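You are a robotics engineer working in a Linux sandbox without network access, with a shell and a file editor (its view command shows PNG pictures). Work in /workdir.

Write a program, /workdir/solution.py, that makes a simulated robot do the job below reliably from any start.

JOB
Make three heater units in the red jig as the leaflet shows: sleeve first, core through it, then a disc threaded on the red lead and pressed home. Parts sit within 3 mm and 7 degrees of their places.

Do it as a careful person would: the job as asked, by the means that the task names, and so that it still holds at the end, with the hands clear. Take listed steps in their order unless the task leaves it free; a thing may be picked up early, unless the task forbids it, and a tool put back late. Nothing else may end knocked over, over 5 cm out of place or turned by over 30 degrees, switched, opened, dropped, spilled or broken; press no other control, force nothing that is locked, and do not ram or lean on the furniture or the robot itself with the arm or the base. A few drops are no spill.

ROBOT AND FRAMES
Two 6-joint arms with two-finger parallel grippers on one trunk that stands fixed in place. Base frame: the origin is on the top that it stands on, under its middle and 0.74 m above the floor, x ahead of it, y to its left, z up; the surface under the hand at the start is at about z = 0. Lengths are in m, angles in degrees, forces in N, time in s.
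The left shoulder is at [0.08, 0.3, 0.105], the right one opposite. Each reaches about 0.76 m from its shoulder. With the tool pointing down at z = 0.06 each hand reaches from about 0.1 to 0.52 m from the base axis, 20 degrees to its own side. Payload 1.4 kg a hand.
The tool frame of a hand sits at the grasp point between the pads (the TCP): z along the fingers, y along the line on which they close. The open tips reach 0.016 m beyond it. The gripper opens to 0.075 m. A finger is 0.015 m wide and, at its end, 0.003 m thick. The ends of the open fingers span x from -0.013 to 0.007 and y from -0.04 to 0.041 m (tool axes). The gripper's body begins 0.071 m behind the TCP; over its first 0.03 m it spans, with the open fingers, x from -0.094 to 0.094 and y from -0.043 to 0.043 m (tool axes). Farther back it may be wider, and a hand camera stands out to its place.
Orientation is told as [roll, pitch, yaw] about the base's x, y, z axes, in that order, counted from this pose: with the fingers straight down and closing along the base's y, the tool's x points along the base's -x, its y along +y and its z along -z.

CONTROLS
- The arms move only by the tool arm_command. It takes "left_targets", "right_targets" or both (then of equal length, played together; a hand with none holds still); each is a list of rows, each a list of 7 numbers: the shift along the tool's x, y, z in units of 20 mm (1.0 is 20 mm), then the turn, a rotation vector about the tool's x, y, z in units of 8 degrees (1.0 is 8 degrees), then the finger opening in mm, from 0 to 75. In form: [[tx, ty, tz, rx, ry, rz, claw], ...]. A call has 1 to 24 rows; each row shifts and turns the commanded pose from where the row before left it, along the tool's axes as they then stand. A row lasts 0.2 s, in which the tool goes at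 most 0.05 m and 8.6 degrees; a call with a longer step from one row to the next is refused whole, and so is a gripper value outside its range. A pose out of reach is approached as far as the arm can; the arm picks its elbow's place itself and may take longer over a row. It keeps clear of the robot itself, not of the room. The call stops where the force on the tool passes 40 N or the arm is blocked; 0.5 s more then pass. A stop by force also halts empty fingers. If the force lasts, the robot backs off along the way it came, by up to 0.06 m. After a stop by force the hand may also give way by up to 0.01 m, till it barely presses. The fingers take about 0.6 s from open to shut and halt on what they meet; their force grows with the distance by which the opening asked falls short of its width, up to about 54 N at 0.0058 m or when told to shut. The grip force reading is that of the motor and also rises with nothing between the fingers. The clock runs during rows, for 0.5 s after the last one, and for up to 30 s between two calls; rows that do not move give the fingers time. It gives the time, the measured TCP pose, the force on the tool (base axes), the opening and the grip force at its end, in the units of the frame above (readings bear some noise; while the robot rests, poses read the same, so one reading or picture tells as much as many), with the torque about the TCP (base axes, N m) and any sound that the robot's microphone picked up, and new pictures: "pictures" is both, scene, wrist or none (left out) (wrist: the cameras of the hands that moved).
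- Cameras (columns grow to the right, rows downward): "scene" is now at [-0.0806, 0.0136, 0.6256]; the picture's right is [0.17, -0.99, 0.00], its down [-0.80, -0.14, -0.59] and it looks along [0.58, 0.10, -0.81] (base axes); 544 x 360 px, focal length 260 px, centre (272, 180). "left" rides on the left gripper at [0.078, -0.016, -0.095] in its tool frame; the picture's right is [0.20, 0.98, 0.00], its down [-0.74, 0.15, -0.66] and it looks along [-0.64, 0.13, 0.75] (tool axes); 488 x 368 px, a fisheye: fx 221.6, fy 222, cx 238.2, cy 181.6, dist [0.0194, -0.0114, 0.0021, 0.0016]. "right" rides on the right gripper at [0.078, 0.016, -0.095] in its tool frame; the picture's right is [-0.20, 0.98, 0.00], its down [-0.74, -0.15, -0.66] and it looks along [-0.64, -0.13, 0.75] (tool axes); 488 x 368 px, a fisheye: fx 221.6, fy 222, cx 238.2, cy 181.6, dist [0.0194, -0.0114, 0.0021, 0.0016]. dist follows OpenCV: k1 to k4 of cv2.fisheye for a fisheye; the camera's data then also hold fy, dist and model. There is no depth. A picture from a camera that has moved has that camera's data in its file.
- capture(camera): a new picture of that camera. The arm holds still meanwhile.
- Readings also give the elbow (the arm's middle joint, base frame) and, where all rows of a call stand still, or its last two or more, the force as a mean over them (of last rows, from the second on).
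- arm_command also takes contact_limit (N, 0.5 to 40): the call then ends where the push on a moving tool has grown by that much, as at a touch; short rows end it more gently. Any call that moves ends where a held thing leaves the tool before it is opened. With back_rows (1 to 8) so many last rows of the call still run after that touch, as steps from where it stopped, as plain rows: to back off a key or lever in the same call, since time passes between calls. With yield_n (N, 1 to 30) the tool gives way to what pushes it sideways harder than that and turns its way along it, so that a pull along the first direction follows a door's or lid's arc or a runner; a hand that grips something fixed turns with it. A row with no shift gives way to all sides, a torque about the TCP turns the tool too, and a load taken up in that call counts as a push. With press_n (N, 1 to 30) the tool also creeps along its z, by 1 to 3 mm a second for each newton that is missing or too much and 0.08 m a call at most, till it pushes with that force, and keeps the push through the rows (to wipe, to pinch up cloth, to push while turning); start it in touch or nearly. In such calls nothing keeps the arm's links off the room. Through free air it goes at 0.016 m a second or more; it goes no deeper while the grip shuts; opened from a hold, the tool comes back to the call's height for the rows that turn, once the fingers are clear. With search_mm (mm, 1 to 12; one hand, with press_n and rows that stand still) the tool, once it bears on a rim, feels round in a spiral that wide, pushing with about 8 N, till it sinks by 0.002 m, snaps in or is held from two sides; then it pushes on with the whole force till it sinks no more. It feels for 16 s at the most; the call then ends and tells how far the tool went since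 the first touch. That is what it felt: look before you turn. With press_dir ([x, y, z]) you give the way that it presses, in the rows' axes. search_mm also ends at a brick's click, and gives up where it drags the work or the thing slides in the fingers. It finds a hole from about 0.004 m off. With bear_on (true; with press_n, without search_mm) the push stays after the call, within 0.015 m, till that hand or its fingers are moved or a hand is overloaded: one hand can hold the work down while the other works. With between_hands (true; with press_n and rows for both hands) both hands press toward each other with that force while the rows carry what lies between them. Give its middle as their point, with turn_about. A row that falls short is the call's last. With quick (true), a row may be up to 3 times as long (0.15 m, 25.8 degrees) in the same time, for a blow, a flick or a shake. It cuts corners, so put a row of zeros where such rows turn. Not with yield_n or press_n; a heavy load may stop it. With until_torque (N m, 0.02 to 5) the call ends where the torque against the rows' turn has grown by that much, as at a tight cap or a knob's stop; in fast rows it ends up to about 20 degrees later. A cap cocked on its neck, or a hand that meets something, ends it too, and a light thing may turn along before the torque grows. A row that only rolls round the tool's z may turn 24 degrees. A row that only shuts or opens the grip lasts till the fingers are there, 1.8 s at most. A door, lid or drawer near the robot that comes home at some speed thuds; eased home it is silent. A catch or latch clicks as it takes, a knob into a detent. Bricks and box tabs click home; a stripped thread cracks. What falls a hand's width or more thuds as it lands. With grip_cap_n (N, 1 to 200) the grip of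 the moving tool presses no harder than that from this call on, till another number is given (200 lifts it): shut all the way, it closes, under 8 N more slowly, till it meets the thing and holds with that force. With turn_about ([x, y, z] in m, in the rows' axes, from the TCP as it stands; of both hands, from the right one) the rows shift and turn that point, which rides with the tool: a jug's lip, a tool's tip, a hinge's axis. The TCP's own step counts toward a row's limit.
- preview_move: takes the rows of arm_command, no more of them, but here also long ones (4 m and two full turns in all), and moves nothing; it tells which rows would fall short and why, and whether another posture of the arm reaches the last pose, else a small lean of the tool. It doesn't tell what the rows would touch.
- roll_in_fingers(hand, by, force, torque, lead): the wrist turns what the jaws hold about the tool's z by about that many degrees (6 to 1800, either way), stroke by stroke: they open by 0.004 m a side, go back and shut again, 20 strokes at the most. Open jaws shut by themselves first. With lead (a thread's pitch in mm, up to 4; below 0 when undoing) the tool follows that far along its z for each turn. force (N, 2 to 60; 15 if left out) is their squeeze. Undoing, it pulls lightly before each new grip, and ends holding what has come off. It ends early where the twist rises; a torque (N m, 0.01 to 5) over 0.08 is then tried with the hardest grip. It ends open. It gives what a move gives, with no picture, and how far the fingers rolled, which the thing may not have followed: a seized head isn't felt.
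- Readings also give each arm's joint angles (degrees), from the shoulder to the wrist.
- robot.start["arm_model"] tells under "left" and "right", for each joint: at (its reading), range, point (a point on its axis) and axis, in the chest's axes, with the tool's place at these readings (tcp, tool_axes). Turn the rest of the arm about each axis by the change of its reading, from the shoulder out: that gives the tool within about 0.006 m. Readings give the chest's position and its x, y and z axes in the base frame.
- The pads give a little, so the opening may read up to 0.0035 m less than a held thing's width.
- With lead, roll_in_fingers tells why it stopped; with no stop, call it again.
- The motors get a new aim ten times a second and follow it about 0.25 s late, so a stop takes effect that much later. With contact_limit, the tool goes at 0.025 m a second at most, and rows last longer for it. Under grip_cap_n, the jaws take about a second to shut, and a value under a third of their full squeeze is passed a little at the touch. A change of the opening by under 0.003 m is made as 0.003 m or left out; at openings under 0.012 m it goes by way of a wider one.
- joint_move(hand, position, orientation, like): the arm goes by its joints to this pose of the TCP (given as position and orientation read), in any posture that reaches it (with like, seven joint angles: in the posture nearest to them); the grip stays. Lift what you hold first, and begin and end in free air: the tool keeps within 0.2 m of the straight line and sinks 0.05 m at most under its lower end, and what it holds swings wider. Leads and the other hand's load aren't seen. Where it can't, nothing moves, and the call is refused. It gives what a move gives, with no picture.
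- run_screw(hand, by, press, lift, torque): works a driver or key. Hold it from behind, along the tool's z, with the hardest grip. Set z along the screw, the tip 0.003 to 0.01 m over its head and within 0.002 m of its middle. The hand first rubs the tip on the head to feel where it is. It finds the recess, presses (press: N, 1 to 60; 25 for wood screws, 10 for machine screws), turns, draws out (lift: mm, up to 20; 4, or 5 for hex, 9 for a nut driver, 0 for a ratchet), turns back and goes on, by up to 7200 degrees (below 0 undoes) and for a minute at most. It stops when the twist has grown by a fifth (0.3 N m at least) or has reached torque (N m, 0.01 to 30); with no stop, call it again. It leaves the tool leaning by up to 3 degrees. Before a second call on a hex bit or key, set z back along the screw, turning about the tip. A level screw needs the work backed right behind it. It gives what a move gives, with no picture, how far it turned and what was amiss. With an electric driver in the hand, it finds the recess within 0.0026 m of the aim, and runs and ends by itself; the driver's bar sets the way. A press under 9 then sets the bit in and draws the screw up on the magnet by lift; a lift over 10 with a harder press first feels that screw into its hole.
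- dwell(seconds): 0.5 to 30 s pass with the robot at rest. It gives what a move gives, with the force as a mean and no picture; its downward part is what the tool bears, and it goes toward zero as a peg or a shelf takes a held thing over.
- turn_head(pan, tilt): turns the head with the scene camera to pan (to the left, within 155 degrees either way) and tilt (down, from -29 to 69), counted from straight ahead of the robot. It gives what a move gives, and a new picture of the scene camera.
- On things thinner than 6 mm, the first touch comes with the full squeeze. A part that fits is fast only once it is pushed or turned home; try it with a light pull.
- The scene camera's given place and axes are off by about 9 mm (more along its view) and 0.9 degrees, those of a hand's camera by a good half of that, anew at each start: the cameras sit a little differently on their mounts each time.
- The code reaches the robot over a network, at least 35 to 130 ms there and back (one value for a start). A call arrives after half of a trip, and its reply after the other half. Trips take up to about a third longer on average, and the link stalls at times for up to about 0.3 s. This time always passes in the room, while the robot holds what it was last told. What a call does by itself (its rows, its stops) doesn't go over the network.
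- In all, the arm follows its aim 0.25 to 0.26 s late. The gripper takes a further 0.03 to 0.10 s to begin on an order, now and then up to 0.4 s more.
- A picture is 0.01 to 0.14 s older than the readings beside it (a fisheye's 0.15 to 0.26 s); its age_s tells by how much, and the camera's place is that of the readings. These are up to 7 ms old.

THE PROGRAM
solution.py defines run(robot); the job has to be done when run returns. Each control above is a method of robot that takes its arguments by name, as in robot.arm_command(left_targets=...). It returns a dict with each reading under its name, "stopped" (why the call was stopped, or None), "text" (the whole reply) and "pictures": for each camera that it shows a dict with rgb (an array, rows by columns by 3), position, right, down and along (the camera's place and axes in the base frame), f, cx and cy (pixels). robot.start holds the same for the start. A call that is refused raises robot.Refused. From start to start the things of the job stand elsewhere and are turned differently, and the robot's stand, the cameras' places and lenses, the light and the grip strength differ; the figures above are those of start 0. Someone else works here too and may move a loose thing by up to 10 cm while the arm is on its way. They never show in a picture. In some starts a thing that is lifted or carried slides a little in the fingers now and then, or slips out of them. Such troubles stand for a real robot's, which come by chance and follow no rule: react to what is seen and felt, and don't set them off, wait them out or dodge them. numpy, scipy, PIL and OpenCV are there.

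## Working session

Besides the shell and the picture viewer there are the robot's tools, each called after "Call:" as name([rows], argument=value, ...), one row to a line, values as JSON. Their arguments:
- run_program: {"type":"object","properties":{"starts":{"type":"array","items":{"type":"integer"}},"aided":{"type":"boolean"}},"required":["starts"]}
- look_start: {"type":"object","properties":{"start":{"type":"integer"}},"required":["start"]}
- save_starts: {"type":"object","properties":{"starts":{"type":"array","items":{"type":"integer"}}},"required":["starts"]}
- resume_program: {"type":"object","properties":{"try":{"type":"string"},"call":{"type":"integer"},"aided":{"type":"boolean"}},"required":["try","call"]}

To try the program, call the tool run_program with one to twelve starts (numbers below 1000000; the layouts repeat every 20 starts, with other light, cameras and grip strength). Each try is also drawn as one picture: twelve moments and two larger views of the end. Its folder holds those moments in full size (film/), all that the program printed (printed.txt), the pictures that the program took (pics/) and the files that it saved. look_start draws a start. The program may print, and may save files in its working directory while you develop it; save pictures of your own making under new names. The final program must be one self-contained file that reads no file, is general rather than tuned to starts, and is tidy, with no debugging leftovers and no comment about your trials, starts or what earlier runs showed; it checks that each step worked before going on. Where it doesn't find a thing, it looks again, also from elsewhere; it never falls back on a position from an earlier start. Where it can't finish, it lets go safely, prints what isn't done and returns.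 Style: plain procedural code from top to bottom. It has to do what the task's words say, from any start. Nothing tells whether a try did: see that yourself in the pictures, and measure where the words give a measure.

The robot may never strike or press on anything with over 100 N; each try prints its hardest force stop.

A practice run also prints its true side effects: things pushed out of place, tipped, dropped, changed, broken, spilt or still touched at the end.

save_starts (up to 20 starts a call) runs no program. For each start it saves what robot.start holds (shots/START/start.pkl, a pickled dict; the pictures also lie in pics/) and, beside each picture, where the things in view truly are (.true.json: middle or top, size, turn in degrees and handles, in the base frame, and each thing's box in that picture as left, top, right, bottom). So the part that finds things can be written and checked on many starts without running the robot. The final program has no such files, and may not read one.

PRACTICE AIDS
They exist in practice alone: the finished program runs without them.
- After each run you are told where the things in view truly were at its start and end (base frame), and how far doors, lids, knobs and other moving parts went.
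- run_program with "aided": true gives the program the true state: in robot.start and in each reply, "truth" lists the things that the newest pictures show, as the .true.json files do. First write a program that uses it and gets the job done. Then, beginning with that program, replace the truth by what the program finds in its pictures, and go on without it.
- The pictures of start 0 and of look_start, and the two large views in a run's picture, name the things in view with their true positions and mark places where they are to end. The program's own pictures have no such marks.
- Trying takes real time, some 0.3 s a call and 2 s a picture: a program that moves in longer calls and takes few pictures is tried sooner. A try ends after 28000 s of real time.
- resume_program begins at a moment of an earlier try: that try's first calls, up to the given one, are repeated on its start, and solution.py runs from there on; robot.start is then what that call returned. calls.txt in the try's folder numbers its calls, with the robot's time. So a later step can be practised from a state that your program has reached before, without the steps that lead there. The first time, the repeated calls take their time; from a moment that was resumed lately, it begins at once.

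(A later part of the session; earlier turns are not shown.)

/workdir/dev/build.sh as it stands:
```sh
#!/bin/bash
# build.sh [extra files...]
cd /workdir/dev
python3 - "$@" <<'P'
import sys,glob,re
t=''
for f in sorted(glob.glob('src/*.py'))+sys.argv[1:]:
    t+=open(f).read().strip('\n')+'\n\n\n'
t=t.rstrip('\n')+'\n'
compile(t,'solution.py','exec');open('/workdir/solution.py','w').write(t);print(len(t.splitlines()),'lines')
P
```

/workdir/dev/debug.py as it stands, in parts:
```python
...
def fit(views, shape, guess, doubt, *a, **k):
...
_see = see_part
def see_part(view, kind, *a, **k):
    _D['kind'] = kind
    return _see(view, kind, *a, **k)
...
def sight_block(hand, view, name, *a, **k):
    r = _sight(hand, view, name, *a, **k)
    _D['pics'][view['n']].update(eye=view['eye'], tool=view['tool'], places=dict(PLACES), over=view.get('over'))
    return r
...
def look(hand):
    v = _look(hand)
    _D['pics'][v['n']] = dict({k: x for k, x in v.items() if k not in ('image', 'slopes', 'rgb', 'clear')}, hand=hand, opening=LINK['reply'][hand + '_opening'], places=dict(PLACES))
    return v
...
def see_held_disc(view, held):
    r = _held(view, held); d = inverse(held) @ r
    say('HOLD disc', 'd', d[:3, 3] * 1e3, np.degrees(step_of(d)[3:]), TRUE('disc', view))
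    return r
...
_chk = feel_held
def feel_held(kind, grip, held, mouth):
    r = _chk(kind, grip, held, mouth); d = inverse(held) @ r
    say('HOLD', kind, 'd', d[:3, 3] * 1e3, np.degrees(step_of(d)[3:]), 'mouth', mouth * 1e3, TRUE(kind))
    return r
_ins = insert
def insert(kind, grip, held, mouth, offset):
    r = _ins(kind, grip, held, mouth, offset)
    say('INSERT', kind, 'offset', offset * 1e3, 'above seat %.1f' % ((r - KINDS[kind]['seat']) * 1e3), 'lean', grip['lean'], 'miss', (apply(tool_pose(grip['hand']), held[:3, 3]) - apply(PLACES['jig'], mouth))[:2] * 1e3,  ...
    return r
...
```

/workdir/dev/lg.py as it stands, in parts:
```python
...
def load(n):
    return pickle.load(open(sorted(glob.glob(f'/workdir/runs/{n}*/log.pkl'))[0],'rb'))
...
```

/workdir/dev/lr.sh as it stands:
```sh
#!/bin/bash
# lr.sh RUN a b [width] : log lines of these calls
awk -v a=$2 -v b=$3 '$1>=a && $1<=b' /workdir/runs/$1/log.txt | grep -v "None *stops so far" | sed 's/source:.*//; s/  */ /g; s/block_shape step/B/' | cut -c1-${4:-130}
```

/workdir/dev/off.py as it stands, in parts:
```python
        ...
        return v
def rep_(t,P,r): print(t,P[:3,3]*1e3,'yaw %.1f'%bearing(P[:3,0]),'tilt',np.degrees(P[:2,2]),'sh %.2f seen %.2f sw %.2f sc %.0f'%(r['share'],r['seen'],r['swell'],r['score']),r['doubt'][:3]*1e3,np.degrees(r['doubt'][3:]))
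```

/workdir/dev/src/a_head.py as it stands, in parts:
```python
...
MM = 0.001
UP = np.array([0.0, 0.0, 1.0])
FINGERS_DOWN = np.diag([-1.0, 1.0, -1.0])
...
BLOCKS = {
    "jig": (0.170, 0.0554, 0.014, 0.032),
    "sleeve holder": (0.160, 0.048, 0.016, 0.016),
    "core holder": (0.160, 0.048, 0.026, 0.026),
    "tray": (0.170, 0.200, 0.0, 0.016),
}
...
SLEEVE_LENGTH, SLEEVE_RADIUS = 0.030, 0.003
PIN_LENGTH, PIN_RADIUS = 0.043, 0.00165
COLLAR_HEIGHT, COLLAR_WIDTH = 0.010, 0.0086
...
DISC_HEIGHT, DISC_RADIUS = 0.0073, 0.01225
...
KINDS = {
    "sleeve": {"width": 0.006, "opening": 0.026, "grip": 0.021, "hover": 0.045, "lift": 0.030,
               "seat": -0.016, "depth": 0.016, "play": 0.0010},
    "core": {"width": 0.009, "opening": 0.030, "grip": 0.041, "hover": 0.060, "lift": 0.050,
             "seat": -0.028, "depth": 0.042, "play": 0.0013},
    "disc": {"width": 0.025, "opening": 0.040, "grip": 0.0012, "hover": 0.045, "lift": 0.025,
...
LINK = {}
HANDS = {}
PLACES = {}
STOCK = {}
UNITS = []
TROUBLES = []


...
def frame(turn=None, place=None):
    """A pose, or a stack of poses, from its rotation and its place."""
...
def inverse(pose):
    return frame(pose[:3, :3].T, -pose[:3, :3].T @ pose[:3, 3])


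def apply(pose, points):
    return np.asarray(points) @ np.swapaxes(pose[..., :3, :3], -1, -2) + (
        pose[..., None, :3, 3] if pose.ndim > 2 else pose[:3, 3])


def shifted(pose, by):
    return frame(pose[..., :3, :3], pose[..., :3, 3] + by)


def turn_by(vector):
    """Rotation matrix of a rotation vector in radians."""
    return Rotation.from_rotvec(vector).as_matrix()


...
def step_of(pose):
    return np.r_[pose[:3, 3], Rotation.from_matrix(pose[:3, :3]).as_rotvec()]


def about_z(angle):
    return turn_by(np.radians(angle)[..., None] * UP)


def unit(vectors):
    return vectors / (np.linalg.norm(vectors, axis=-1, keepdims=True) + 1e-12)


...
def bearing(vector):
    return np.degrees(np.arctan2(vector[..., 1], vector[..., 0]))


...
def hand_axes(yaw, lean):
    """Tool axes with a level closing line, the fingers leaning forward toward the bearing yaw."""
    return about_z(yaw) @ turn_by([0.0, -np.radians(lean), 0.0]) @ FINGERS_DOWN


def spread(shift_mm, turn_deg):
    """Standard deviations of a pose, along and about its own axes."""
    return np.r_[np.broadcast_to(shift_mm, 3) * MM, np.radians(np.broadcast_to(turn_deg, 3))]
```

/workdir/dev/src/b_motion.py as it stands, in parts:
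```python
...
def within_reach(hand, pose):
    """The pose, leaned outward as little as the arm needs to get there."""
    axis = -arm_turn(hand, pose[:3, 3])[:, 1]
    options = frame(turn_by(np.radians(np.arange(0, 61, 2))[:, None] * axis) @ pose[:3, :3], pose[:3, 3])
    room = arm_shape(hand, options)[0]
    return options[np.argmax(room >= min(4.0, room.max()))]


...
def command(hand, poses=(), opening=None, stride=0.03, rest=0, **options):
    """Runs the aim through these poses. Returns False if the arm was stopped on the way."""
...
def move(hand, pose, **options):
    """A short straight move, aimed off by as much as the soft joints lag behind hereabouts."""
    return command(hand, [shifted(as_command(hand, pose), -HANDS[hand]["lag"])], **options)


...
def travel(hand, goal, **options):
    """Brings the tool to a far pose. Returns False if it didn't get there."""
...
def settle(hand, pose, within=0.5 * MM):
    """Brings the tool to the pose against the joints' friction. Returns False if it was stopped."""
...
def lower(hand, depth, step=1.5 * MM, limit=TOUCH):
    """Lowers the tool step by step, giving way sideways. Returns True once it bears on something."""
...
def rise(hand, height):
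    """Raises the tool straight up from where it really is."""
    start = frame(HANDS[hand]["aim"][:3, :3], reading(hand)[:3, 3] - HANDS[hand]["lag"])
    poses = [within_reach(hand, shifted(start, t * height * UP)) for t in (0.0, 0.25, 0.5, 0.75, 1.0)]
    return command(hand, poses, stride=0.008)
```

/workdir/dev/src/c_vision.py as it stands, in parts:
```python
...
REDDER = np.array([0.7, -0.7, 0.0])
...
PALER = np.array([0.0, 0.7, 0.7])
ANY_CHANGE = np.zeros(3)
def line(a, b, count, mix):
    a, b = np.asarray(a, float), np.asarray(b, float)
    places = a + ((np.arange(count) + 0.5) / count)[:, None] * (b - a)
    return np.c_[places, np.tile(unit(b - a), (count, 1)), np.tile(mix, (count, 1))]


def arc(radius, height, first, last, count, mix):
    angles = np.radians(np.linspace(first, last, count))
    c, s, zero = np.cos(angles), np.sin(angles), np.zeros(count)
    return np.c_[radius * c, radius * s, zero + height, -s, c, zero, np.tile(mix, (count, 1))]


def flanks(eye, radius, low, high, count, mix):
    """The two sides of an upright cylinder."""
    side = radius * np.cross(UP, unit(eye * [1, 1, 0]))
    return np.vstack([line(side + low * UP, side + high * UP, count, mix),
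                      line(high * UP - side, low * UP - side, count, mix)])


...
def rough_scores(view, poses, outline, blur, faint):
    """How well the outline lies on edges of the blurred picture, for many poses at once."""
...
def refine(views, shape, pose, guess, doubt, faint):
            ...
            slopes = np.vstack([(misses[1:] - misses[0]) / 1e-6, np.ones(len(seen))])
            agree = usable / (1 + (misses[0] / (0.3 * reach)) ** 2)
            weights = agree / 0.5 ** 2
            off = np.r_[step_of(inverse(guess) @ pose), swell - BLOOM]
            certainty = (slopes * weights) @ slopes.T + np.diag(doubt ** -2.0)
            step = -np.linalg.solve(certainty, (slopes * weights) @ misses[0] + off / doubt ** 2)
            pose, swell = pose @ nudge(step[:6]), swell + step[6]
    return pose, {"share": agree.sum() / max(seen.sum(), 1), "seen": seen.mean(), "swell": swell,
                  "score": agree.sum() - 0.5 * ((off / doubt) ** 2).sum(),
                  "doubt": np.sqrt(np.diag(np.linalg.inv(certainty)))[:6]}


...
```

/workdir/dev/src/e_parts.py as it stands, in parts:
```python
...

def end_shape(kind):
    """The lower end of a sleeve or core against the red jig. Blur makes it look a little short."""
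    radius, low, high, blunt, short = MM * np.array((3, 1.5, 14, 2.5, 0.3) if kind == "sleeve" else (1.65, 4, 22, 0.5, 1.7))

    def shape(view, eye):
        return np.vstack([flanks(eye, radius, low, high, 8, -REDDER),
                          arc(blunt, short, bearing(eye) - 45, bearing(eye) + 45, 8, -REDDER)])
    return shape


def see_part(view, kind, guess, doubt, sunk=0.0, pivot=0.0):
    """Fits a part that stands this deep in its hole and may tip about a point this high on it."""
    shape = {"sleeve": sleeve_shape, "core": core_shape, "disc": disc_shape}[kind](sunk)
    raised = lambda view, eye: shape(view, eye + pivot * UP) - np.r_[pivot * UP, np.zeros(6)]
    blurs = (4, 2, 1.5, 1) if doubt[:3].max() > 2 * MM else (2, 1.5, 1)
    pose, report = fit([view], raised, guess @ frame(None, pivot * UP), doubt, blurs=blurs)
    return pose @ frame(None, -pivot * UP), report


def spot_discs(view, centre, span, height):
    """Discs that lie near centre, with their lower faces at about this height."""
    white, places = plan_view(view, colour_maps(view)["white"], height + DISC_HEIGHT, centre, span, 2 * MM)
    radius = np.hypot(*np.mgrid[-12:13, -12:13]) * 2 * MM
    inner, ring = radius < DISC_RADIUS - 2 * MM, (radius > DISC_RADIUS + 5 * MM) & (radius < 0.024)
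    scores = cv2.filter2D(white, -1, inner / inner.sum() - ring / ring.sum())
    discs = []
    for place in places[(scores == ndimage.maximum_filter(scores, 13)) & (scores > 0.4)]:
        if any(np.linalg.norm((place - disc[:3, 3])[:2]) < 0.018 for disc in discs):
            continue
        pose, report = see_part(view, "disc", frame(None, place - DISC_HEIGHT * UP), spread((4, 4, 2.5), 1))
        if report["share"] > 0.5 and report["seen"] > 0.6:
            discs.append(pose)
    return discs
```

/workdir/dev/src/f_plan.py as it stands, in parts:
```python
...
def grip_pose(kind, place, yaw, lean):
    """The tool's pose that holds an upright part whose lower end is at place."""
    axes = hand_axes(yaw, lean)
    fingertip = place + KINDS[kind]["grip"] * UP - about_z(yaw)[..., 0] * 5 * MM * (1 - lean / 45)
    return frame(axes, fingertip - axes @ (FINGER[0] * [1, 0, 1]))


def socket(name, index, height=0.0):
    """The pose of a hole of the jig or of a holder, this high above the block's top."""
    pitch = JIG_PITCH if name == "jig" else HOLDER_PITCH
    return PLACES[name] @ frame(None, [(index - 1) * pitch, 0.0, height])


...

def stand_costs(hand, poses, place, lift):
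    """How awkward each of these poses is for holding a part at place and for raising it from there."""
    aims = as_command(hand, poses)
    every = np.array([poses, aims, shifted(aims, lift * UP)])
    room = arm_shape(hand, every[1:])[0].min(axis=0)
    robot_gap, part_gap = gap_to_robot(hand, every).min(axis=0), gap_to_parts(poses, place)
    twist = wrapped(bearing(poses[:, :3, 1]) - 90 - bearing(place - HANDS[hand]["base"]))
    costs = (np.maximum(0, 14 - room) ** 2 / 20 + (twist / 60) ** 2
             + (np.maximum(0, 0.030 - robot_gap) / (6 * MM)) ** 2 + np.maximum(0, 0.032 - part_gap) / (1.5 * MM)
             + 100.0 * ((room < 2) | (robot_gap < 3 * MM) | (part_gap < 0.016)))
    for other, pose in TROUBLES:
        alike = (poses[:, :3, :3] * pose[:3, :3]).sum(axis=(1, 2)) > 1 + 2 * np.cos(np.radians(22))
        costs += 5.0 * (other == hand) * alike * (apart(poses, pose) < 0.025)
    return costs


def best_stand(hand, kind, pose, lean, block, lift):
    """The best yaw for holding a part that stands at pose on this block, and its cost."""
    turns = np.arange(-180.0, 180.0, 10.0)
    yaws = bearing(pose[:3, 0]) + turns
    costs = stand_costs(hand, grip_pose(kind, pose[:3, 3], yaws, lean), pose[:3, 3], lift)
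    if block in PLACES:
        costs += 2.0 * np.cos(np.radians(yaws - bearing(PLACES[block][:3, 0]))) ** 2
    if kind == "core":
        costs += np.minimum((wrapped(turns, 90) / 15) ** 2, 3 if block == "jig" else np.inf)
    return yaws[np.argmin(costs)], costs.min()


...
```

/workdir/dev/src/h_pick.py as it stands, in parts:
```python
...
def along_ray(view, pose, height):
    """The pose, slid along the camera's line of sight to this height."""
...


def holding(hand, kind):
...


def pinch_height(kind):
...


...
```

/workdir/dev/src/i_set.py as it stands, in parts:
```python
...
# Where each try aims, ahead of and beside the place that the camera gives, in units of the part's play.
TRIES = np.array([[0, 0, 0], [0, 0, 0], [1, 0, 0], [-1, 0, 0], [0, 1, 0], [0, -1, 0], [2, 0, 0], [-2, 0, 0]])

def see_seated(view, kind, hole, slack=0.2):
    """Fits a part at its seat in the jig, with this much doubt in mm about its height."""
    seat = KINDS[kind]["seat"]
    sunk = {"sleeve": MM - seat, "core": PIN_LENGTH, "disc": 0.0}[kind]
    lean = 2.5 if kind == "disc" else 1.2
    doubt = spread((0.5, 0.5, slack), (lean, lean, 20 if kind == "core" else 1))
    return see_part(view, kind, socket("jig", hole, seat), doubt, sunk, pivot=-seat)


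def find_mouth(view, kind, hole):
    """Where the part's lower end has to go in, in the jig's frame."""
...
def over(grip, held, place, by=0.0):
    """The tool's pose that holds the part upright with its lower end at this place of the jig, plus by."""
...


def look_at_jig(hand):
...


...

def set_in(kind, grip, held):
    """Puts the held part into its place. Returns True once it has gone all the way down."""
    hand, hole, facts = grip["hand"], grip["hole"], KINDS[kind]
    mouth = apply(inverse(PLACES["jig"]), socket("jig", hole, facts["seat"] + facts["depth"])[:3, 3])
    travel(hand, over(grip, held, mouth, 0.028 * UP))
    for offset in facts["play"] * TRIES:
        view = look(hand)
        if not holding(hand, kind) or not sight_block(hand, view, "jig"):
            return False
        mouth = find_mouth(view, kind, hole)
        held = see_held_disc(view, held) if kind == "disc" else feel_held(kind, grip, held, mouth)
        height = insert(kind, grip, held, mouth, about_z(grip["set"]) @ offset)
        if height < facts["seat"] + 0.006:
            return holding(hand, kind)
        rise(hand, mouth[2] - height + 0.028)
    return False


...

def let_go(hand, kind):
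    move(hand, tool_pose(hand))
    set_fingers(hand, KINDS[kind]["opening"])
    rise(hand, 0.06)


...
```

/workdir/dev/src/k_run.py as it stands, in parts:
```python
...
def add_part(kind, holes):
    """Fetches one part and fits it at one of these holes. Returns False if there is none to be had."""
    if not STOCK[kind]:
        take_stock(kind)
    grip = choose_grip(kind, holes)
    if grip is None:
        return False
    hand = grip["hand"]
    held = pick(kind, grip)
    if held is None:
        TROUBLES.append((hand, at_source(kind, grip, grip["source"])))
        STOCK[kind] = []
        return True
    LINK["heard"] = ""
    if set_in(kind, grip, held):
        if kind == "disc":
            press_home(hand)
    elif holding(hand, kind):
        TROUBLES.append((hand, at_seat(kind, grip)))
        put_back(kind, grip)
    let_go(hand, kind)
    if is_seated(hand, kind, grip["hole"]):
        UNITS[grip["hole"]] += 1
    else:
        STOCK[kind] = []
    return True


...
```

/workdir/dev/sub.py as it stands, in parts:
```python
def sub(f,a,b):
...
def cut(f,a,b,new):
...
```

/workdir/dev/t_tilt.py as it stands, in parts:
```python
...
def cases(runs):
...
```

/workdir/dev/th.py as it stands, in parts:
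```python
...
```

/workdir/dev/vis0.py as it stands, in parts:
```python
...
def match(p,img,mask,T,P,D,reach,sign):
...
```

View /workdir/v/a.png

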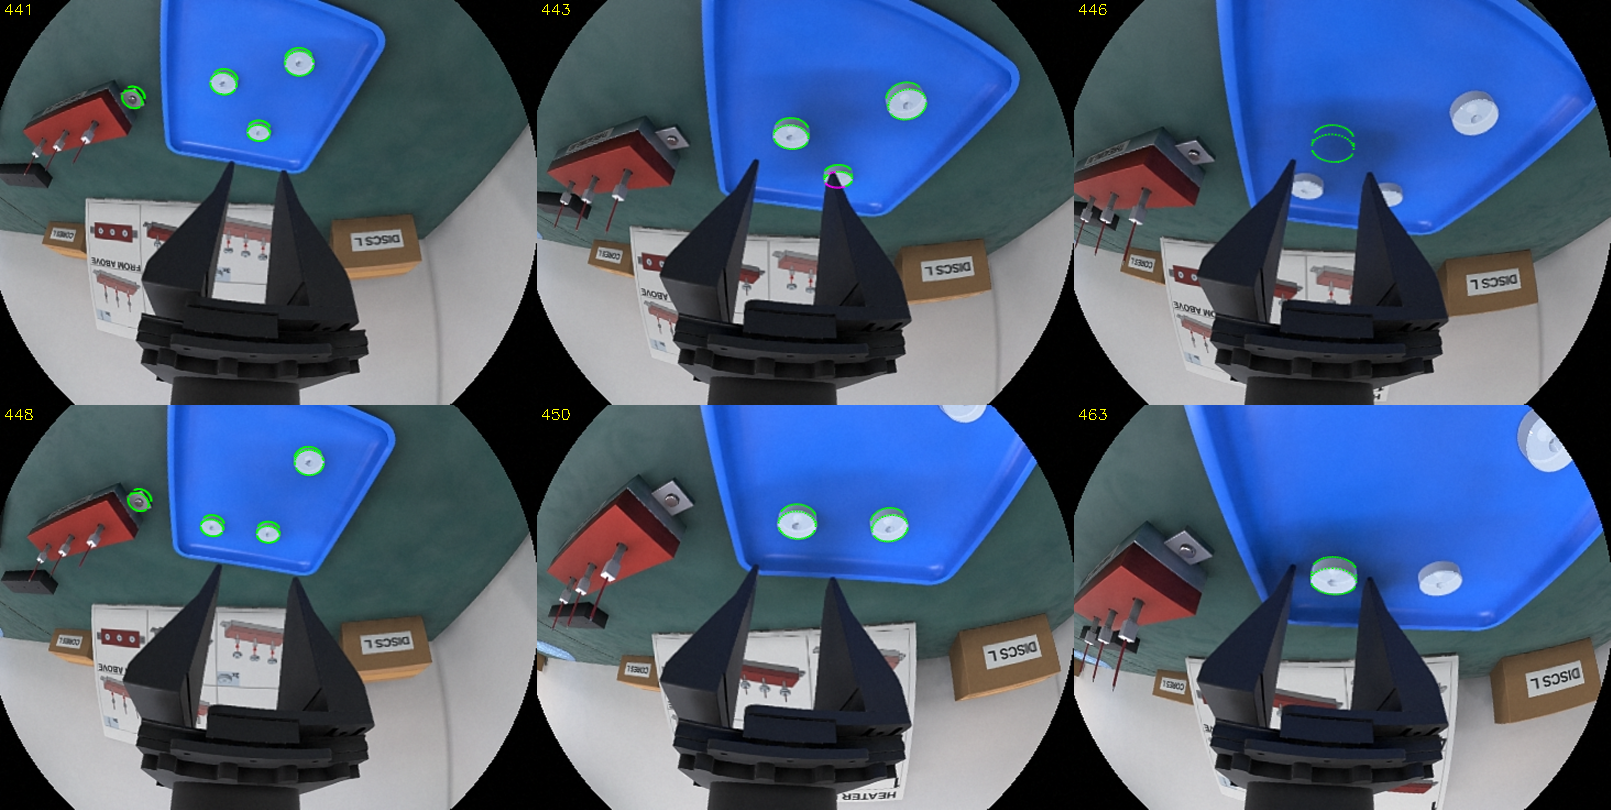

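```bash
cd /workdir/dev; ./lr.sh 016_start5 445 493 | cut -c1-150 | sed 's/ 0.02[0-9]* 5[0-9.]*$//'; python3 th.py 016_start5 disc 445-493 | cut -c1-130; python3 th.py 016_start5 core 445-493 | cut -c1-40,70-140 | head -5
```

```text
445 539.7 fit pic445 B [ 12.32 -11.85 -8.93] [-0.87 -1.2 -0.02] sh 0.67 seen 0.69 sw 0.28 sc 52
445 539.7 fit pic445 B [11.16 1.47 -3.83] [-1.08 -0.9 -3.1 ] sh 0.97 seen 0.74 sw 0.29 sc 52
445 539.7 fit pic445 core step [ 0.26 -1.18 -0.07] [-0.57 0.4 39.4 ] sh 0.58 seen 1.00 sw 0.79 sc 31
445 539.7 fit pic445 disc step [ 0.46 0.03 -0.14] [-0.15 -1.06 -0. ] sh 0.86 seen 0.63 sw -0.20 sc 33
445 539.7 HOLD disc d [ 0.55 0.02 -0.14] [-0.15 -1.06 -0. ] true [191. 305.] z114 tilt 1
446 542.0 . left 3 lag [1.02 3.16 2.47] [1.1 1.5 9.8]
447 542.8 . left 1 lag [2.12 2.66 2.97] [0.5 1.2 14.4] 0.022 49.3
448 543.6 . left 1 lag [2.62 2.86 2.57] [1.1 0.6 12.3] 0.022 49.8
449 544.4 . left 1 lag [3.42 3.26 1.97] [1 1.2 10.1]
450 545.2 . left 1 lag [3.32 4.26 0.57] [0.2 -0.1 0.6]
451 546.0 . left 1 lag [4.72 5.25 0.72] [1.7 1 0.7] 0.022 49.7
452 546.9 . left 1 lag [6.38 6.04 0.68] [1.7 0.8 1.2] 0.022 49.8
453 546.9 fit pic453 B [ 4.47 -5.01 10.84] [ 0.1 -0.15 -0.15] sh 0.96 seen 0.78 sw 0.60 sc 68
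454 548.2 . left 2 lag [1.21 5.73 0.4 ] [1 1.4 0.1] 0.022 49.3
455 549.0 . left 1 lag [-0.91 4.68 0.11] [0.7 0.7 0.8]
456 549.8 . left 1 lag [-0.68 4.27 0.06] [-0.4 -0.1 -0.4]
457 550.6 . left 1 lag [-1.22 3.76 -0.06] [0 -0.1 0.2] 0.022 49.8
458 551.4 . left 1 lag [-0.37 4.16 0.22] [-0.1 0 0.1]
459 552.2 . left 1 lag [0.06 4.28 0.38] [0.5 0.8 -0.2] 0.022 49.9
460 552.2 fit pic460 B [-1.33 0.57 0.64] [0.03 0.14 0.2 ] sh 0.98 seen 0.83 sw 0.44 sc 97
461 553.4 . left 1 lag [-0.05 4.17 -0.02] [0.8 -1 -0.3]
462 553.4 fit pic462 B [ 0.06 -0.05 0.18] [0.08 0.04 0.03] sh 0.98 seen 0.83 sw 0.41 sc 97
463 554.5 . left 1 lag [-0.55 3.77 0.58] [-0.3 0.1 0.2]
464 555.3 . left 1 lag [-0.25 4.17 1.08] [0.2 -0.6 1.4]
465 556.1 . left 1 lag [0.15 4.07 0.98] [-0.2 -0.2 1.2]
466 556.9 . left 1 lag [-0.85 3.47 1.48] [-0.3 -0.2 4.6] 0.022 49.7
467 557.7 . left 1 lag [-1.65 3.27 1.18] [-0.5 -0.1 0.2]
468 558.5 . left 1 lag [-0.65 3.37 1.48] [-0.4 -0.5 3.6] 0.022 49.8
469 559.4 . left 1 lag [1.75 3.17 1.54] [0.1 0.6 9.7] 0.022 49.6
470 560.6 . left 3 lag [2.55 3.27 1.14] [1.1 -0.2 4.8]
471 561.4 . left 1 lag [3.55 3.07 2.6 ] [1 0.4 10.9]
472 562.6 . left 3 lag [3.55 3.17 2.4 ] [0.7 1.1 9.2]
473 562.6 fit pic473 B [ 0.36 -1.01 -1.35] [-0.44 0.05 -0.07] sh 0.96 seen 0.82 sw 0.30 sc 94
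473 562.6 INSERT disc offset [0. 0. 0.] above seat 22.9 lean 10 miss [ 4.74 -0.58] F [0.7 1.1 9.2] true [180. 284.] z75 tilt 19
474 565.3 . left 9 lag [0.25 4.21 0.8 ] [-0.6 0.3 -1.2] 0.0232 49.7
475 565.3 fit pic475 B [-0.06 0.65 1.21] [ 0.71 -0.18 0. ] sh 0.95 seen 0.79 sw 0.44 sc 90
475 565.3 fit pic475 B [ 1.9 -1.45 -3.37] [ 0.71 -0.17 -3.19] sh 0.95 seen 0.79 sw 0.44 sc 89
475 565.3 fit pic475 core step [-0.11 -0.45 -0.05] [ 3.82 1.59 42.56] sh 0.41 seen 1.00 sw 0.25 sc 19
475 565.3 fit pic475 disc step [ 0.34 -0. 1.06] [ 0.85 18.89 -0. ] sh 0.84 seen 0.68 sw -0.05 sc 32
475 565.3 HOLD disc d [-1.28 0.07 1.33] [ 0.85 18.89 -0. ] true [181. 285.] z110 tilt 20
476 568.4 . left 7 lag [1.73 2.62 0.82] [0.3 0 1.3]
477 569.2 . left 1 lag [-0.84 3.15 0.66] [1.2 0 0.5] 0.0232 49.7
478 570.1 . left 1 lag [-0.65 3.23 0.44] [0.6 -0.2 0.5] 0.0232 49.9
479 570.1 fit pic479 B [-12.04 8.69 -2.75] [ 0.47 1.55 -0.31] sh 0.82 seen 0.80 sw 0.20 sc 59
480 571.4 . left 2 lag [-0.3 3.45 0.91] [0 -0.3 -0.2]
481 571.4 fit pic481 B [ 0.49 -0.75 -2.04] [0.51 0.18 0.14] sh 0.85 seen 0.71 sw 0.34 sc 85
482 572.5 . left 1 lag [0.22 3.25 1.19] [-0.3 -0.3 0.3]
483 573.4 . left 1 lag [0.14 3.67 0.67] [-1.6 0.3 -0.4] 0.0232 49.6
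484 573.4 fit pic484 B [ 0.32 0.49 -0.04] [0.07 0.22 0.08] sh 0.84 seen 0.72 sw 0.37 sc 86
485 574.5 . left 1 lag [-0.01 4.45 0.24] [-0.8 0.6 1.3] 0.0232 49.9
486 575.3 . left 1 lag [0.7 3.78 0.34] [0.7 -0.4 0]
487 576.1 . left 1 lag [0.68 3.09 0.5 ] [0.4 0.1 0] 0.0232 49.9
488 576.9 . left 1 lag [0.6 3.33 0.6 ] [0.3 -0.1 0.6] 0.0232 49.9
489 576.9 fit pic489 B [-1.35 0.57 0.42] [0.09 0.2 0.26] sh 0.83 seen 0.73 sw 0.33 sc 86
490 578.1 . left 1 lag [0.8 3.83 1.3 ] [0.1 -0.3 2.1] 0.0232 49.7
491 578.9 . left 1 lag [3. 3.53 2.5 ] [-1.2 0.1 7.4] 0.0232 49.9
492 580.1 . left 3 lag [3.5 3.43 2.4 ] [-1 -0.6 5.6] 0.0232 49.7
493 580.1 fit pic493 B [-0.21 -0.08 -0.81] [ 0.09 0.06 -0.02] sh 0.81 seen 0.71 sw 0.33 sc 83
493 580.1 INSERT disc offset [0. 0. 0.] above seat 33.4 lean 10 miss [ 3.05 -1.16] F [-1. -0.6 5.6] true [180. 286.] z88 tilt 2
445 centre [191. 305. 119.] in tool [ 0.8 -2.8 11.7] z [114. 123.] tilt 1 yaw 179.0 lean 11.5
453 centre [184. 291.  86.] in tool [ 1.1 -4.3 10.9] z [76. 95.] tilt 18 yaw 175.0 lean 10.6
460 centre [176. 284.  94.] in tool [ 2.9 -4.9 11.5] z [ 84. 104.] tilt 20 yaw 175.0 lean 9.1
462 centre [176. 285.  94.] in tool [ 2.7 -5.  11.7] z [ 84. 104.] tilt 20 yaw 175.0 lean 9.0
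473 centre [180. 284.  85.] in tool [ 2.2 -5.   9.3] z [75. 94.] tilt 19 yaw 174.0 lean 10.1
475 centre [181. 285. 119.] in tool [ 2.5 -4.8 11.9] z [110. 129.] tilt 20 yaw 174.0 lean 9.1
479 centre [168. 277.  98.] in tool [10.2 -7.   3.8] z [ 93. 103.] tilt 4 yaw 176.0 lean 26.4
481 centre [179. 289.  95.] in tool [ 7.6 -6.9  4.7] z [ 91. 100.] tilt 2 yaw 176.0 lean 27.3
484 centre [177. 288.  93.] in tool [ 7.7 -7.   3.9] z [88. 97.] tilt 2 yaw 176.0 lean 27.5
489 centre [177. 287.  93.] in tool [ 8.2 -6.8  4.4] z [89. 98.] tilt 2 yaw 176.0 lean 27.8
493 centre [180. 286.  92.] in tool [ 8.8 -7.7  3.9] z [88. 97.] tilt 2 yaw 176.0 lean 28.4
445 centre [177. 286.  47.] in tool [37. 1 yaw -50.0 lean 11.5
453 centre [176. 284.  46.] in tool [18. 4 yaw -50.0 lean 10.6
460 centre [176. 284.  46.] in tool [10. 3 yaw -46.0 lean 9.1
462 centre [176. 284.  46.] in tool [10. 3 yaw -46.0 lean 9.0
473 centre [178. 285.  46.] in tool [ 9. 3 yaw -44.0 lean 10.1
```

```bash
cd /workdir/dev; cat > t_aim.py <<'E'
import pickle,sys,re,numpy as np
res={}
for r in sys.argv[1:]:
    D=pickle.load(open(f'/workdir/runs/{r}/dbg.pkl','rb'));T=D['truth'];pics=sorted(D['pics'])
    for l in open(f'/workdir/runs/{r}/log.txt'):
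        m=re.match(r'\s*(\d+).*INSERT (\w+) offset \[(.*?)\] above seat (\S+) lean (\d+)',l)
        if not m or any(float(x) for x in m[3].split()): continue
        n=pics[pics.index(int(m[1]))-1];kind=m[2];tool=D['pics'][n]['tool']
        near=lambda k:min((t for t in T[n] if t['name'].endswith(k)),key=lambda t:np.linalg.norm(np.array(t['centre'])-tool[:3,3]),default=None)
        t=near(kind)
        if t is None: continue
        c=np.array(t['centre']);hx=min((0.177,0.227,0.327),key=lambda x:abs(x-c[0]))
        j=D['pics'][n]['places']['jig'][1,3];jy=min(np.arange(-0.02,0.3,0.05),key=lambda y:abs(y-j));hy=min((jy+k*0.055 for k in(-1,0,1)),key=lambda y:abs(y-c[1]))
        s=tool[:2,1]/np.linalg.norm(tool[:2,1]);f=np.array([s[1],-s[0]]);d=(c[:2]-[hx,hy])*1e3
        res.setdefault((kind,float(m[4])<6),[]).append([d@f,d@s,t['foot_top_z'][0]*1e3,t['tilt'],int(m[5])])
np.set_printoptions(precision=1,suppress=True,linewidth=200)
for k,v in sorted(res.items()):
    v=np.array(v);print(k,len(v),'mean',v.mean(0),'sd',v.std(0))
    if not k[1]: print(v.T)
E
python3 t_aim.py $(cd ../runs; ls -d 016* 017*)
```

```text
('core', False) 12 mean [ 0.2 -0.1 48.7  2.2 25.4] sd [2.  0.7 0.7 2.6 5.2]
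[[ 1.   2.   2.   1.   1.   0.   0.  -5.  -3.   1.   1.   1.1]
 [-0.   1.   1.  -1.  -0.2 -1.  -1.  -1.1 -0.   0.   0.   0.8]
 [48.  48.  49.  49.  49.  49.  49.  48.  47.  49.  49.  50. ]
 [ 1.   0.   0.   1.   1.   3.   3.   8.   7.   1.   0.   1. ]
 [35.  25.  25.  25.  20.  20.  20.  25.  25.  30.  35.  20. ]]
('core', True) 51 mean [ 0.6  0.2 48.6  0.7 25.1] sd [0.9 0.6 0.8 0.6 6.3]
('disc', False) 2 mean [ 0.3  1.1 86.5 11.  10. ] sd [1.  0.4 2.5 9.  0. ]
[[-0.8  1.3]
 [ 0.6  1.5]
 [84.  89. ]
 [20.   2. ]
 [10.  10. ]]
('disc', True) 53 mean [-0.4 -0.6 90.6  1.1 18.6] sd [1.7 1.3 0.9 0.6 3.7]
('sleeve', True) 54 mean [-0.1  0.2 34.7  0.8 21. ] sd [0.6 0.6 0.6 0.6 5.3]
```

```bash
cd /workdir/dev; cat > steps.py <<'E'
import re,sys
for r in sys.argv[1:]:
    out=[];first=False
    for l in open(f'/workdir/runs/{r}/log.txt'):
        if '> set_in' in l: first=True;kind=l.split('set_in ')[1][0]
        m=re.search(r'end_shape step \[(.*?)\].* sh (\S+)',l)
        if m and first: first=False;out.append('%s%5.1f%s'%(kind,float(m[1].split()[2]),'' if float(m[2])>0.6 else '?'+m[2]))
        m=re.search(r'HOLD disc d \[(.*?)\] \[(.*?)\]',l)
        if m and first: first=False;out.append('d%5.1f/%2.0f'%(float(m[1].split()[2]),float(m[2].split()[1])))
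    print(r[4:].ljust(9),' '.join(out))
E
python3 steps.py $(cd ../runs; ls -d 016* 017*)
```

```text
start15   s -0.2 s  0.7 s  1.2 c -0.4 c -1.4 c -0.4 d  0.1/-1 d -0.1/-1 d -0.4/-1
start3    s  0.1 s  1.8 s  1.7 c -1.2 c -2.0 c -0.5 d  0.1/-1 d  0.7/-2 d -0.6/-1
start4    s  0.5 s  1.2 s  1.9 c  0.2 c -1.6 c -1.0 d -1.3/-1 d -0.1/-1 d -0.2/-1
start5    s  0.1 s  0.3 s  1.8 c -1.4 c -0.9 c -1.2 d -0.1/-1 d  0.2/ 1 d -0.1/ 0
start6    s  0.0 s  0.3 s  0.2 c  0.3 c -0.9 c -0.3 d -1.0/-1 d -0.4/-2 d -0.1/-1
start7    s  1.4 s  1.8 s  1.3 c  2.0 c -1.7 c  0.2 d -0.5/-0 d -0.1/-1 d -0.5/-0
start0    s -0.5 s  2.1 s  1.1 c -3.0 c -2.8 c -1.5 d  0.3/-0 d -0.5/ 3 d -0.7/-0
start10   s  1.8 s  0.0 s  0.6 c  1.1 c  0.4 c -1.1 d -0.3/-2 d -0.2/-0 d -0.2/ 1
start11   s  1.6 s -2.3 s  0.8 c -1.2 c -0.8 c -1.7 d -0.2/-2 d -0.3/-1 d  0.8/-1
start12   s  0.1 s -0.2 s -0.2 c -0.5 c -0.1 c  0.3 d  0.6/ 0 d -0.8/-1 d -0.3/-1
start13   s -1.1 s  1.2 s  0.1 c -0.9 c  0.4 c -2.3 d -0.4/-1 d -0.5/-1 d -0.6/-2
start14   s -0.6 s -0.1 s  0.2 c  0.7 c -2.1 c -1.5 d  1.0/-0 d -0.8/-0 d  0.6/ 0
start16   s  0.4 s  1.1 s  0.5 c -0.6 c -1.3 c  0.1 d -0.4/-1 d  0.3/-1 d -0.8/-1
start17   s  0.3 s -0.3 s  0.8 c  1.1 c -1.0 c -1.1 d -1.2/-3 d -0.4/-2 d -0.1/-1
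start18   s  2.0 s -0.3 s -0.3 c -1.2 c -0.1 c -2.3 d -0.2/-1 d  0.0/-1 d  0.2/ 0
start19   s  1.1 s  1.2 s  2.5 c -0.4 c -0.3 c  0.5 d -0.1/-2 d -0.5/ 1 d  0.1/-1
start8    s  0.6 s  3.3 s  0.1 c -0.4 c -2.2 c  1.6 d  0.0/-4 d -0.5/-3 d -0.9/-4
start9    s  0.9 s  0.3 s  0.7 c  1.1 c -1.0 c -1.4 d  0.5/-2 d -1.1/-1 d -0.0/-0
```

```bash
cd /workdir/dev; cat sub.py; cp -r src src_016; cat > ed1.py <<'E'
from sub import *
sub('src/c_vision.py','''"score": agree.sum() - 0.5 * ((off / doubt) ** 2).sum(),
                  "doubt": np.sqrt(np.diag(np.linalg.inv(certainty)))[:6]}''','''"score": agree.sum() - 0.5 * (seen - agree).sum() - 0.5 * ((off / doubt) ** 2).sum()}''')
cut('src/e_parts.py','def end_shape(kind):','def see_part(','''def end_shape(kind):
    """The lower end of a sleeve or core against the red jig. Blur makes it look a little short."""
    sizes = {"sleeve": (3.0, 1.5, 14.0, 2.5, 0.3), "core": (1.65, 4.0, 22.0, 0.5, 1.4)}
    radius, low, high, blunt, short = MM * np.array(sizes[kind])

    def shape(view, eye):
        return np.vstack([flanks(eye, radius, low, high, 8, -REDDER),
                          arc(blunt, short, bearing(eye) - 45, bearing(eye) + 45, 8, -REDDER)])
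    return shape


def see_lean(view, kind, part, likely):
    """The angle by which a held part leans about its lower end, from the edges that show between the fingers."""
    eye = apply(inverse(part), view["eye"][:3, 3])
    if kind == "sleeve":
        outline = arc(SLEEVE_RADIUS, SLEEVE_LENGTH, bearing(eye) + 140, bearing(eye) + 220, 8, -PALER)
    else:
        near, across = np.array([np.sign(eye[0]) * COLLAR_WIDTH / 2, 0, 0]), np.array([0, 3 * MM, 0])
        edges = PIN_LENGTH * UP + near, (PIN_LENGTH + COLLAR_HEIGHT) * UP - near
        outline = np.vstack([line(edge - across, edge + across, 7, ANY_CHANGE) for edge in edges])
    angles = np.r_[0.0, np.arange(-30, 30.1, 0.5)]
    unmasked = dict(view, clear=np.ones_like(view["clear"]), slopes={})
    scores = rough_scores(unmasked, part @ frame(about_y(angles)), outline, 0.8, 4.0)
    return angles[np.argmax(scores - 0.02 * (angles - likely) ** 2)]


''')
sub('src/a_head.py','''def unit(vectors):''','''def about_y(angle):
    return turn_by(np.radians(angle)[..., None] * [0, 1, 0])


def unit(vectors):''')
sub('src/a_head.py','turn_by([0.0, -np.radians(lean), 0.0]) @ FINGERS_DOWN','about_y(-lean) @ FINGERS_DOWN')
sub('src/e_parts.py','''report["share"] > 0.5 and report["seen"] > 0.6''','''report["share"] > 0.65 and report["seen"] > 0.6''')
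sub('src/a_head.py','''UNITS = []
''','''UNITS = []
TURNS = {}
''')
sub('src/i_set.py','''    doubt = spread((0.5, 0.5, slack), (lean, lean, 20 if kind == "core" else 1))
    return see_part(view, kind, socket("jig", hole, seat), doubt, sunk, pivot=-seat)''','''    doubt = spread((0.5, 0.5, slack), (lean, lean, 12 if kind == "core" else 1))
    guess = socket("jig", hole, seat) @ frame(about_z(TURNS.get(hole, 0.0)))
    return see_part(view, kind, guess, doubt, sunk, pivot=-seat)''')
cut('src/i_set.py','def feel_held(','def insert(','''def see_touching(view, kind, held):
    """The pose in the tool frame of a sleeve or core whose lower end touches the jig's top."""
    part = view["tool"] @ held
    seen, report = fit([view], end_shape(kind), part, spread((0.01, 1.2, 4), (1, 0.01, 0.01)), blurs=(3, 2, 1.5, 1))
    if report["share"] < 0.45:
        return held
    found = frame(part[:3, :3], along_ray(view, seen, PLACES["jig"][2, 3] - 0.3 * MM)[:3, 3])
    pinch = apply(inverse(found) @ part, pinch_height(kind) * UP)
    lean = see_lean(view, kind, found, np.degrees(np.arctan2(pinch[0], pinch[2])) / 2)
    if abs(lean) > (5.0 if kind == "sleeve" else 2.0):
        found = found @ frame(about_y(lean))
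    return inverse(view["tool"]) @ found


def feel_held(kind, grip, held, mouth):
    """Touches a sleeve or core down beside its hole. There one picture tells just where its end is."""
    hand, aside = grip["hand"], PLACES["jig"][:3, :3].T @ about_z(grip["set"])[:, 1]
    spot = (mouth + 0.013 * aside * (-1 if aside @ mouth > 0 else 1)) * [1, 1, 0]
    move(hand, over(grip, held, spot, (mouth[2] + 0.010) * UP), stride=0.012)
    move(hand, over(grip, held, spot, 0.007 * UP), stride=0.008)
    if lower(hand, 0.018):
        held = see_touching(look_at_jig(hand), kind, held)
    rise(hand, mouth[2] + 0.010)
    return held


''')
cut('src/i_set.py','def set_in(','def let_go(','''def hover(grip, held, mouth):
    """Holds the part well above the mouth until two pictures agree on the jig. Returns the last one, or None."""
    hand = grip["hand"]
    for _ in range(4):
        before, view = PLACES["jig"], look(hand)
        if sight_block(hand, view, "jig") and np.linalg.norm((PLACES["jig"] - before)[:3, 3]) < 3 * MM:
            return view
        settle(hand, within_reach(hand, over(grip, held, mouth, 0.025 * UP)), within=2 * MM)
    return None


def press_home(hand):
    """Pushes the held disc down its lead. Returns True once it has snapped home."""
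    for _ in range(12):
        if "snap" in LINK["heard"] or not command(hand, [shifted(HANDS[hand]["aim"], -2 * MM * UP)]):
            break
    return "snap" in LINK["heard"]


def set_in(kind, grip, held):
    """Puts the held part into its place. Returns True once it has gone all the way home."""
    hand, hole, facts = grip["hand"], grip["hole"], KINDS[kind]
    mouth = apply(inverse(PLACES["jig"]), socket("jig", hole, facts["seat"] + facts["depth"])[:3, 3])
    travel(hand, over(grip, held, mouth, 0.032 * UP))
    LINK["heard"] = ""
    for offset in facts["play"] * TRIES:
        view = hover(grip, held, mouth)
        if view is None or not holding(hand, kind):
            return False
        mouth = find_mouth(view, kind, hole)
        held = see_held_disc(view, held) if kind == "disc" else feel_held(kind, grip, held, mouth)
        height = insert(kind, grip, held, mouth, about_z(grip["set"]) @ offset)
        if kind == "disc" and ("snap" in LINK["heard"] or height < facts["seat"] + 0.010 and press_home(hand)):
            return True
        if kind != "disc" and height < facts["seat"] + 0.006 and holding(hand, kind):
            return True
        rise(hand, mouth[2] - height + 0.028)
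    return False


''')
sub('src/i_set.py','''[[0, 0, 0], [0, 0, 0], [1, 0, 0], [-1, 0, 0], [0, 1, 0], [0, -1, 0], [2, 0, 0], [-2, 0, 0]])''','''[[0, 0, 0], [0, 0, 0], [-1, 0, 0], [1, 0, 0], [0, 1, 0], [0, -1, 0], [-2, 0, 0], [2, 0, 0]])''')
sub('src/k_run.py','''    LINK["heard"] = ""
    if set_in(kind, grip, held):
        if kind == "disc":
            press_home(hand)
    elif holding(hand, kind):''','''    home = set_in(kind, grip, held)
    if kind == "core":
        TURNS[grip["hole"]] = grip["set"] - bearing(PLACES["jig"][:3, 0])
    if not home and holding(hand, kind):''')
sub('src/f_plan.py','''def stand_costs(''','''def gap_at_tips(poses, place):
    """How far the open fingertips stay from the edges of the blocks and from the discs other than at place."""
    tips = apply(poses, MM * np.array([[x, y, z] for y in (-23, 23) for x, z in ((6, 16), (-16, 4))]))
    gaps = [np.abs((np.abs(apply(inverse(PLACES[name]), tips))[..., :2] - np.array(size[:2]) / 2).max(-1)) - 6 * MM
            for name, size in BLOCKS.items()]
    gaps += [np.linalg.norm((tips - disc[:3, 3])[..., :2], axis=-1) - DISC_RADIUS
             for disc in STOCK["disc"] if np.linalg.norm((disc[:3, 3] - place)[:2]) > 0.02]
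    return np.min(gaps, axis=(0, 2))


def stand_costs(''')
sub('src/f_plan.py','''    costs = stand_costs(hand, grip_pose(kind, pose[:3, 3], yaws, lean), pose[:3, 3], lift)
    if block in PLACES:
        costs += 2.0 * np.cos(np.radians(yaws - bearing(PLACES[block][:3, 0]))) ** 2
''','''    poses = grip_pose(kind, pose[:3, 3], yaws, lean)
    costs = stand_costs(hand, poses, pose[:3, 3], lift)
    if block in PLACES:
        costs += 2.0 * np.cos(np.radians(yaws - bearing(PLACES[block][:3, 0]))) ** 2
    else:
        costs += np.maximum(0, 0.012 - gap_at_tips(poses, pose[:3, 3])) / (1.5 * MM)
''')
sub('off.py',",r['doubt'][:3]*1e3,np.degrees(r['doubt'][3:]))",")")
E
python3 ed1.py && ./build.sh debug.py && cat > t_touch.py <<'E'
from t_tilt import *
import os
runs=sorted(d for d in os.listdir('/workdir/runs') if d[:3] in('016','017'))
for r,n,kind,v,guess,pose,t in cases(runs):
    held=inverse(v['tool'])@guess
    new=see_touching(v,kind,held);a=np.degrees(step_of(inverse(held)@new)[4])
    w=(v['tool']@new)[:3,2]
    if abs(a)>0.1 or t['tilt']>2: print(r,n,kind,'turned %.1f'%a,'now tilt %.1f'%np.degrees(np.arccos(w[2])),'true',t['tilt'])
E
python3 t_touch.py; python3 t_plan.py 2>&1 | tail -5
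```

```text
def sub(f,a,b):
    f='/workdir/dev/'+f;s=open(f).read();assert s.count(a)==1,(f,a,s.count(a));open(f,'w').write(s.replace(a,b))
def cut(f,a,b,new):
    "replace from the start of a up to the start of b (None: end)"
    f='/workdir/dev/'+f;s=open(f).read();assert s.count(a)==1,(f,a,s.count(a));i=s.index(a);j=len(s) if b is None else s.index(b,i);open(f,'w').write(s[:i]+new+s[j:])
1362 lines
016_start15 333 core turned 0.0 now tilt 2.2 true 3
016_start3 287 core turned 0.0 now tilt 0.7 true 3
016_start5 56 sleeve turned 6.0 now tilt 5.4 true 0
016_start5 232 core turned 2.5 now tilt 2.7 true 2
017_start0 247 core turned -2.5 now tilt 3.1 true 4
017_start0 280 core turned -2.5 now tilt 3.2 true 4
017_start0 305 core turned -3.0 now tilt 3.6 true 4
017_start0 404 core turned -5.5 now tilt 5.9 true 7
017_start0 447 core turned -6.0 now tilt 6.3 true 7
017_start0 482 core turned -5.5 now tilt 5.7 true 7
017_start0 526 core turned -5.0 now tilt 5.4 true 7
017_start0 562 core turned -5.0 now tilt 5.1 true 6
017_start0 590 core turned -5.0 now tilt 5.3 true 6
017_start0 641 core turned -4.5 now tilt 5.3 true 6
017_start17 244 core turned 0.0 now tilt 0.9 true 3
017_start19 361 core turned 9.0 now tilt 8.4 true 1
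017_start8 99 sleeve turned 0.0 now tilt 0.5 true 3
15 | 0l 5  -72   28 c5 g23 2l20 -163  -12 c3     1l15  -41    8 c1 g30 | 0r40   -2   78 c10g23 1l15    7    8 c3     2l25  -11   -2 c2     | 0l 5   56   28 c5 g26 1l10   76   -2 c1 g29 2l20   56   -2 c1     1.3
16 | 1l20  -24   -8 c1     2l20  -23  -18 c1     0l20  -22   -8 c1     | 0r30   25   12 c4     1r20   34   12 c1     2r20   16   12 c1     | 2l20  -11    2 c1     1l20   -1    2 c1     0l20   -1   -8 c0     1.5
17 | 0r25   15   22 c1     1r20   16   22 c1     2r20   17   22 c0     | 0r30    6   12 c3     2r25   -3    2 c1     1r25   15    2 c2     | 2l20  -12    2 c1     1l20   -2    2 c1     0l20    8   -8 c0     1.3
18 | 2l20  -37  -12 c1     1l20  -36  -12 c0     0l20  -35   -2 c0     | 1l40  -24   -2 c4     2r30  -15    8 c4     0l35  -33   -2 c3     | 2l20   37   -2 c0     1l20   47   -2 c0     0l20   27   -2 c0     1.5
19 | 2r20   -8   18 c1     0l20  -26  -12 c1     1l20  -37  -12 c1     | 1l30   -8   -2 c3     2r20    1    8 c2     0l15  -17  -12 c1     | 2l20    0   -2 c1     1l20   20   -2 c1     0l20  -10  -12 c0     1.4
```

```bash
cd /workdir/dev; python3 - <<'E'
from sub import *
sub('src/i_set.py','''    lean = see_lean(view, kind, found, np.degrees(np.arctan2(pinch[0], pinch[2])) / 2)
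''','''    swung = pinch[0] - np.clip(pinch[0], -5 * MM, 5 * MM)
    lean = see_lean(view, kind, found, np.degrees(np.arctan2(swung, pinch[2])))
''')
E
./build.sh debug.py; python3 t_touch.py | grep -v "017_start0"
```

```text
1363 lines
016_start15 333 core turned 0.0 now tilt 2.2 true 3
016_start3 287 core turned 0.0 now tilt 0.7 true 3
016_start5 232 core turned 2.5 now tilt 2.7 true 2
017_start17 244 core turned 0.0 now tilt 0.9 true 3
017_start8 99 sleeve turned 0.0 now tilt 0.5 true 3
```

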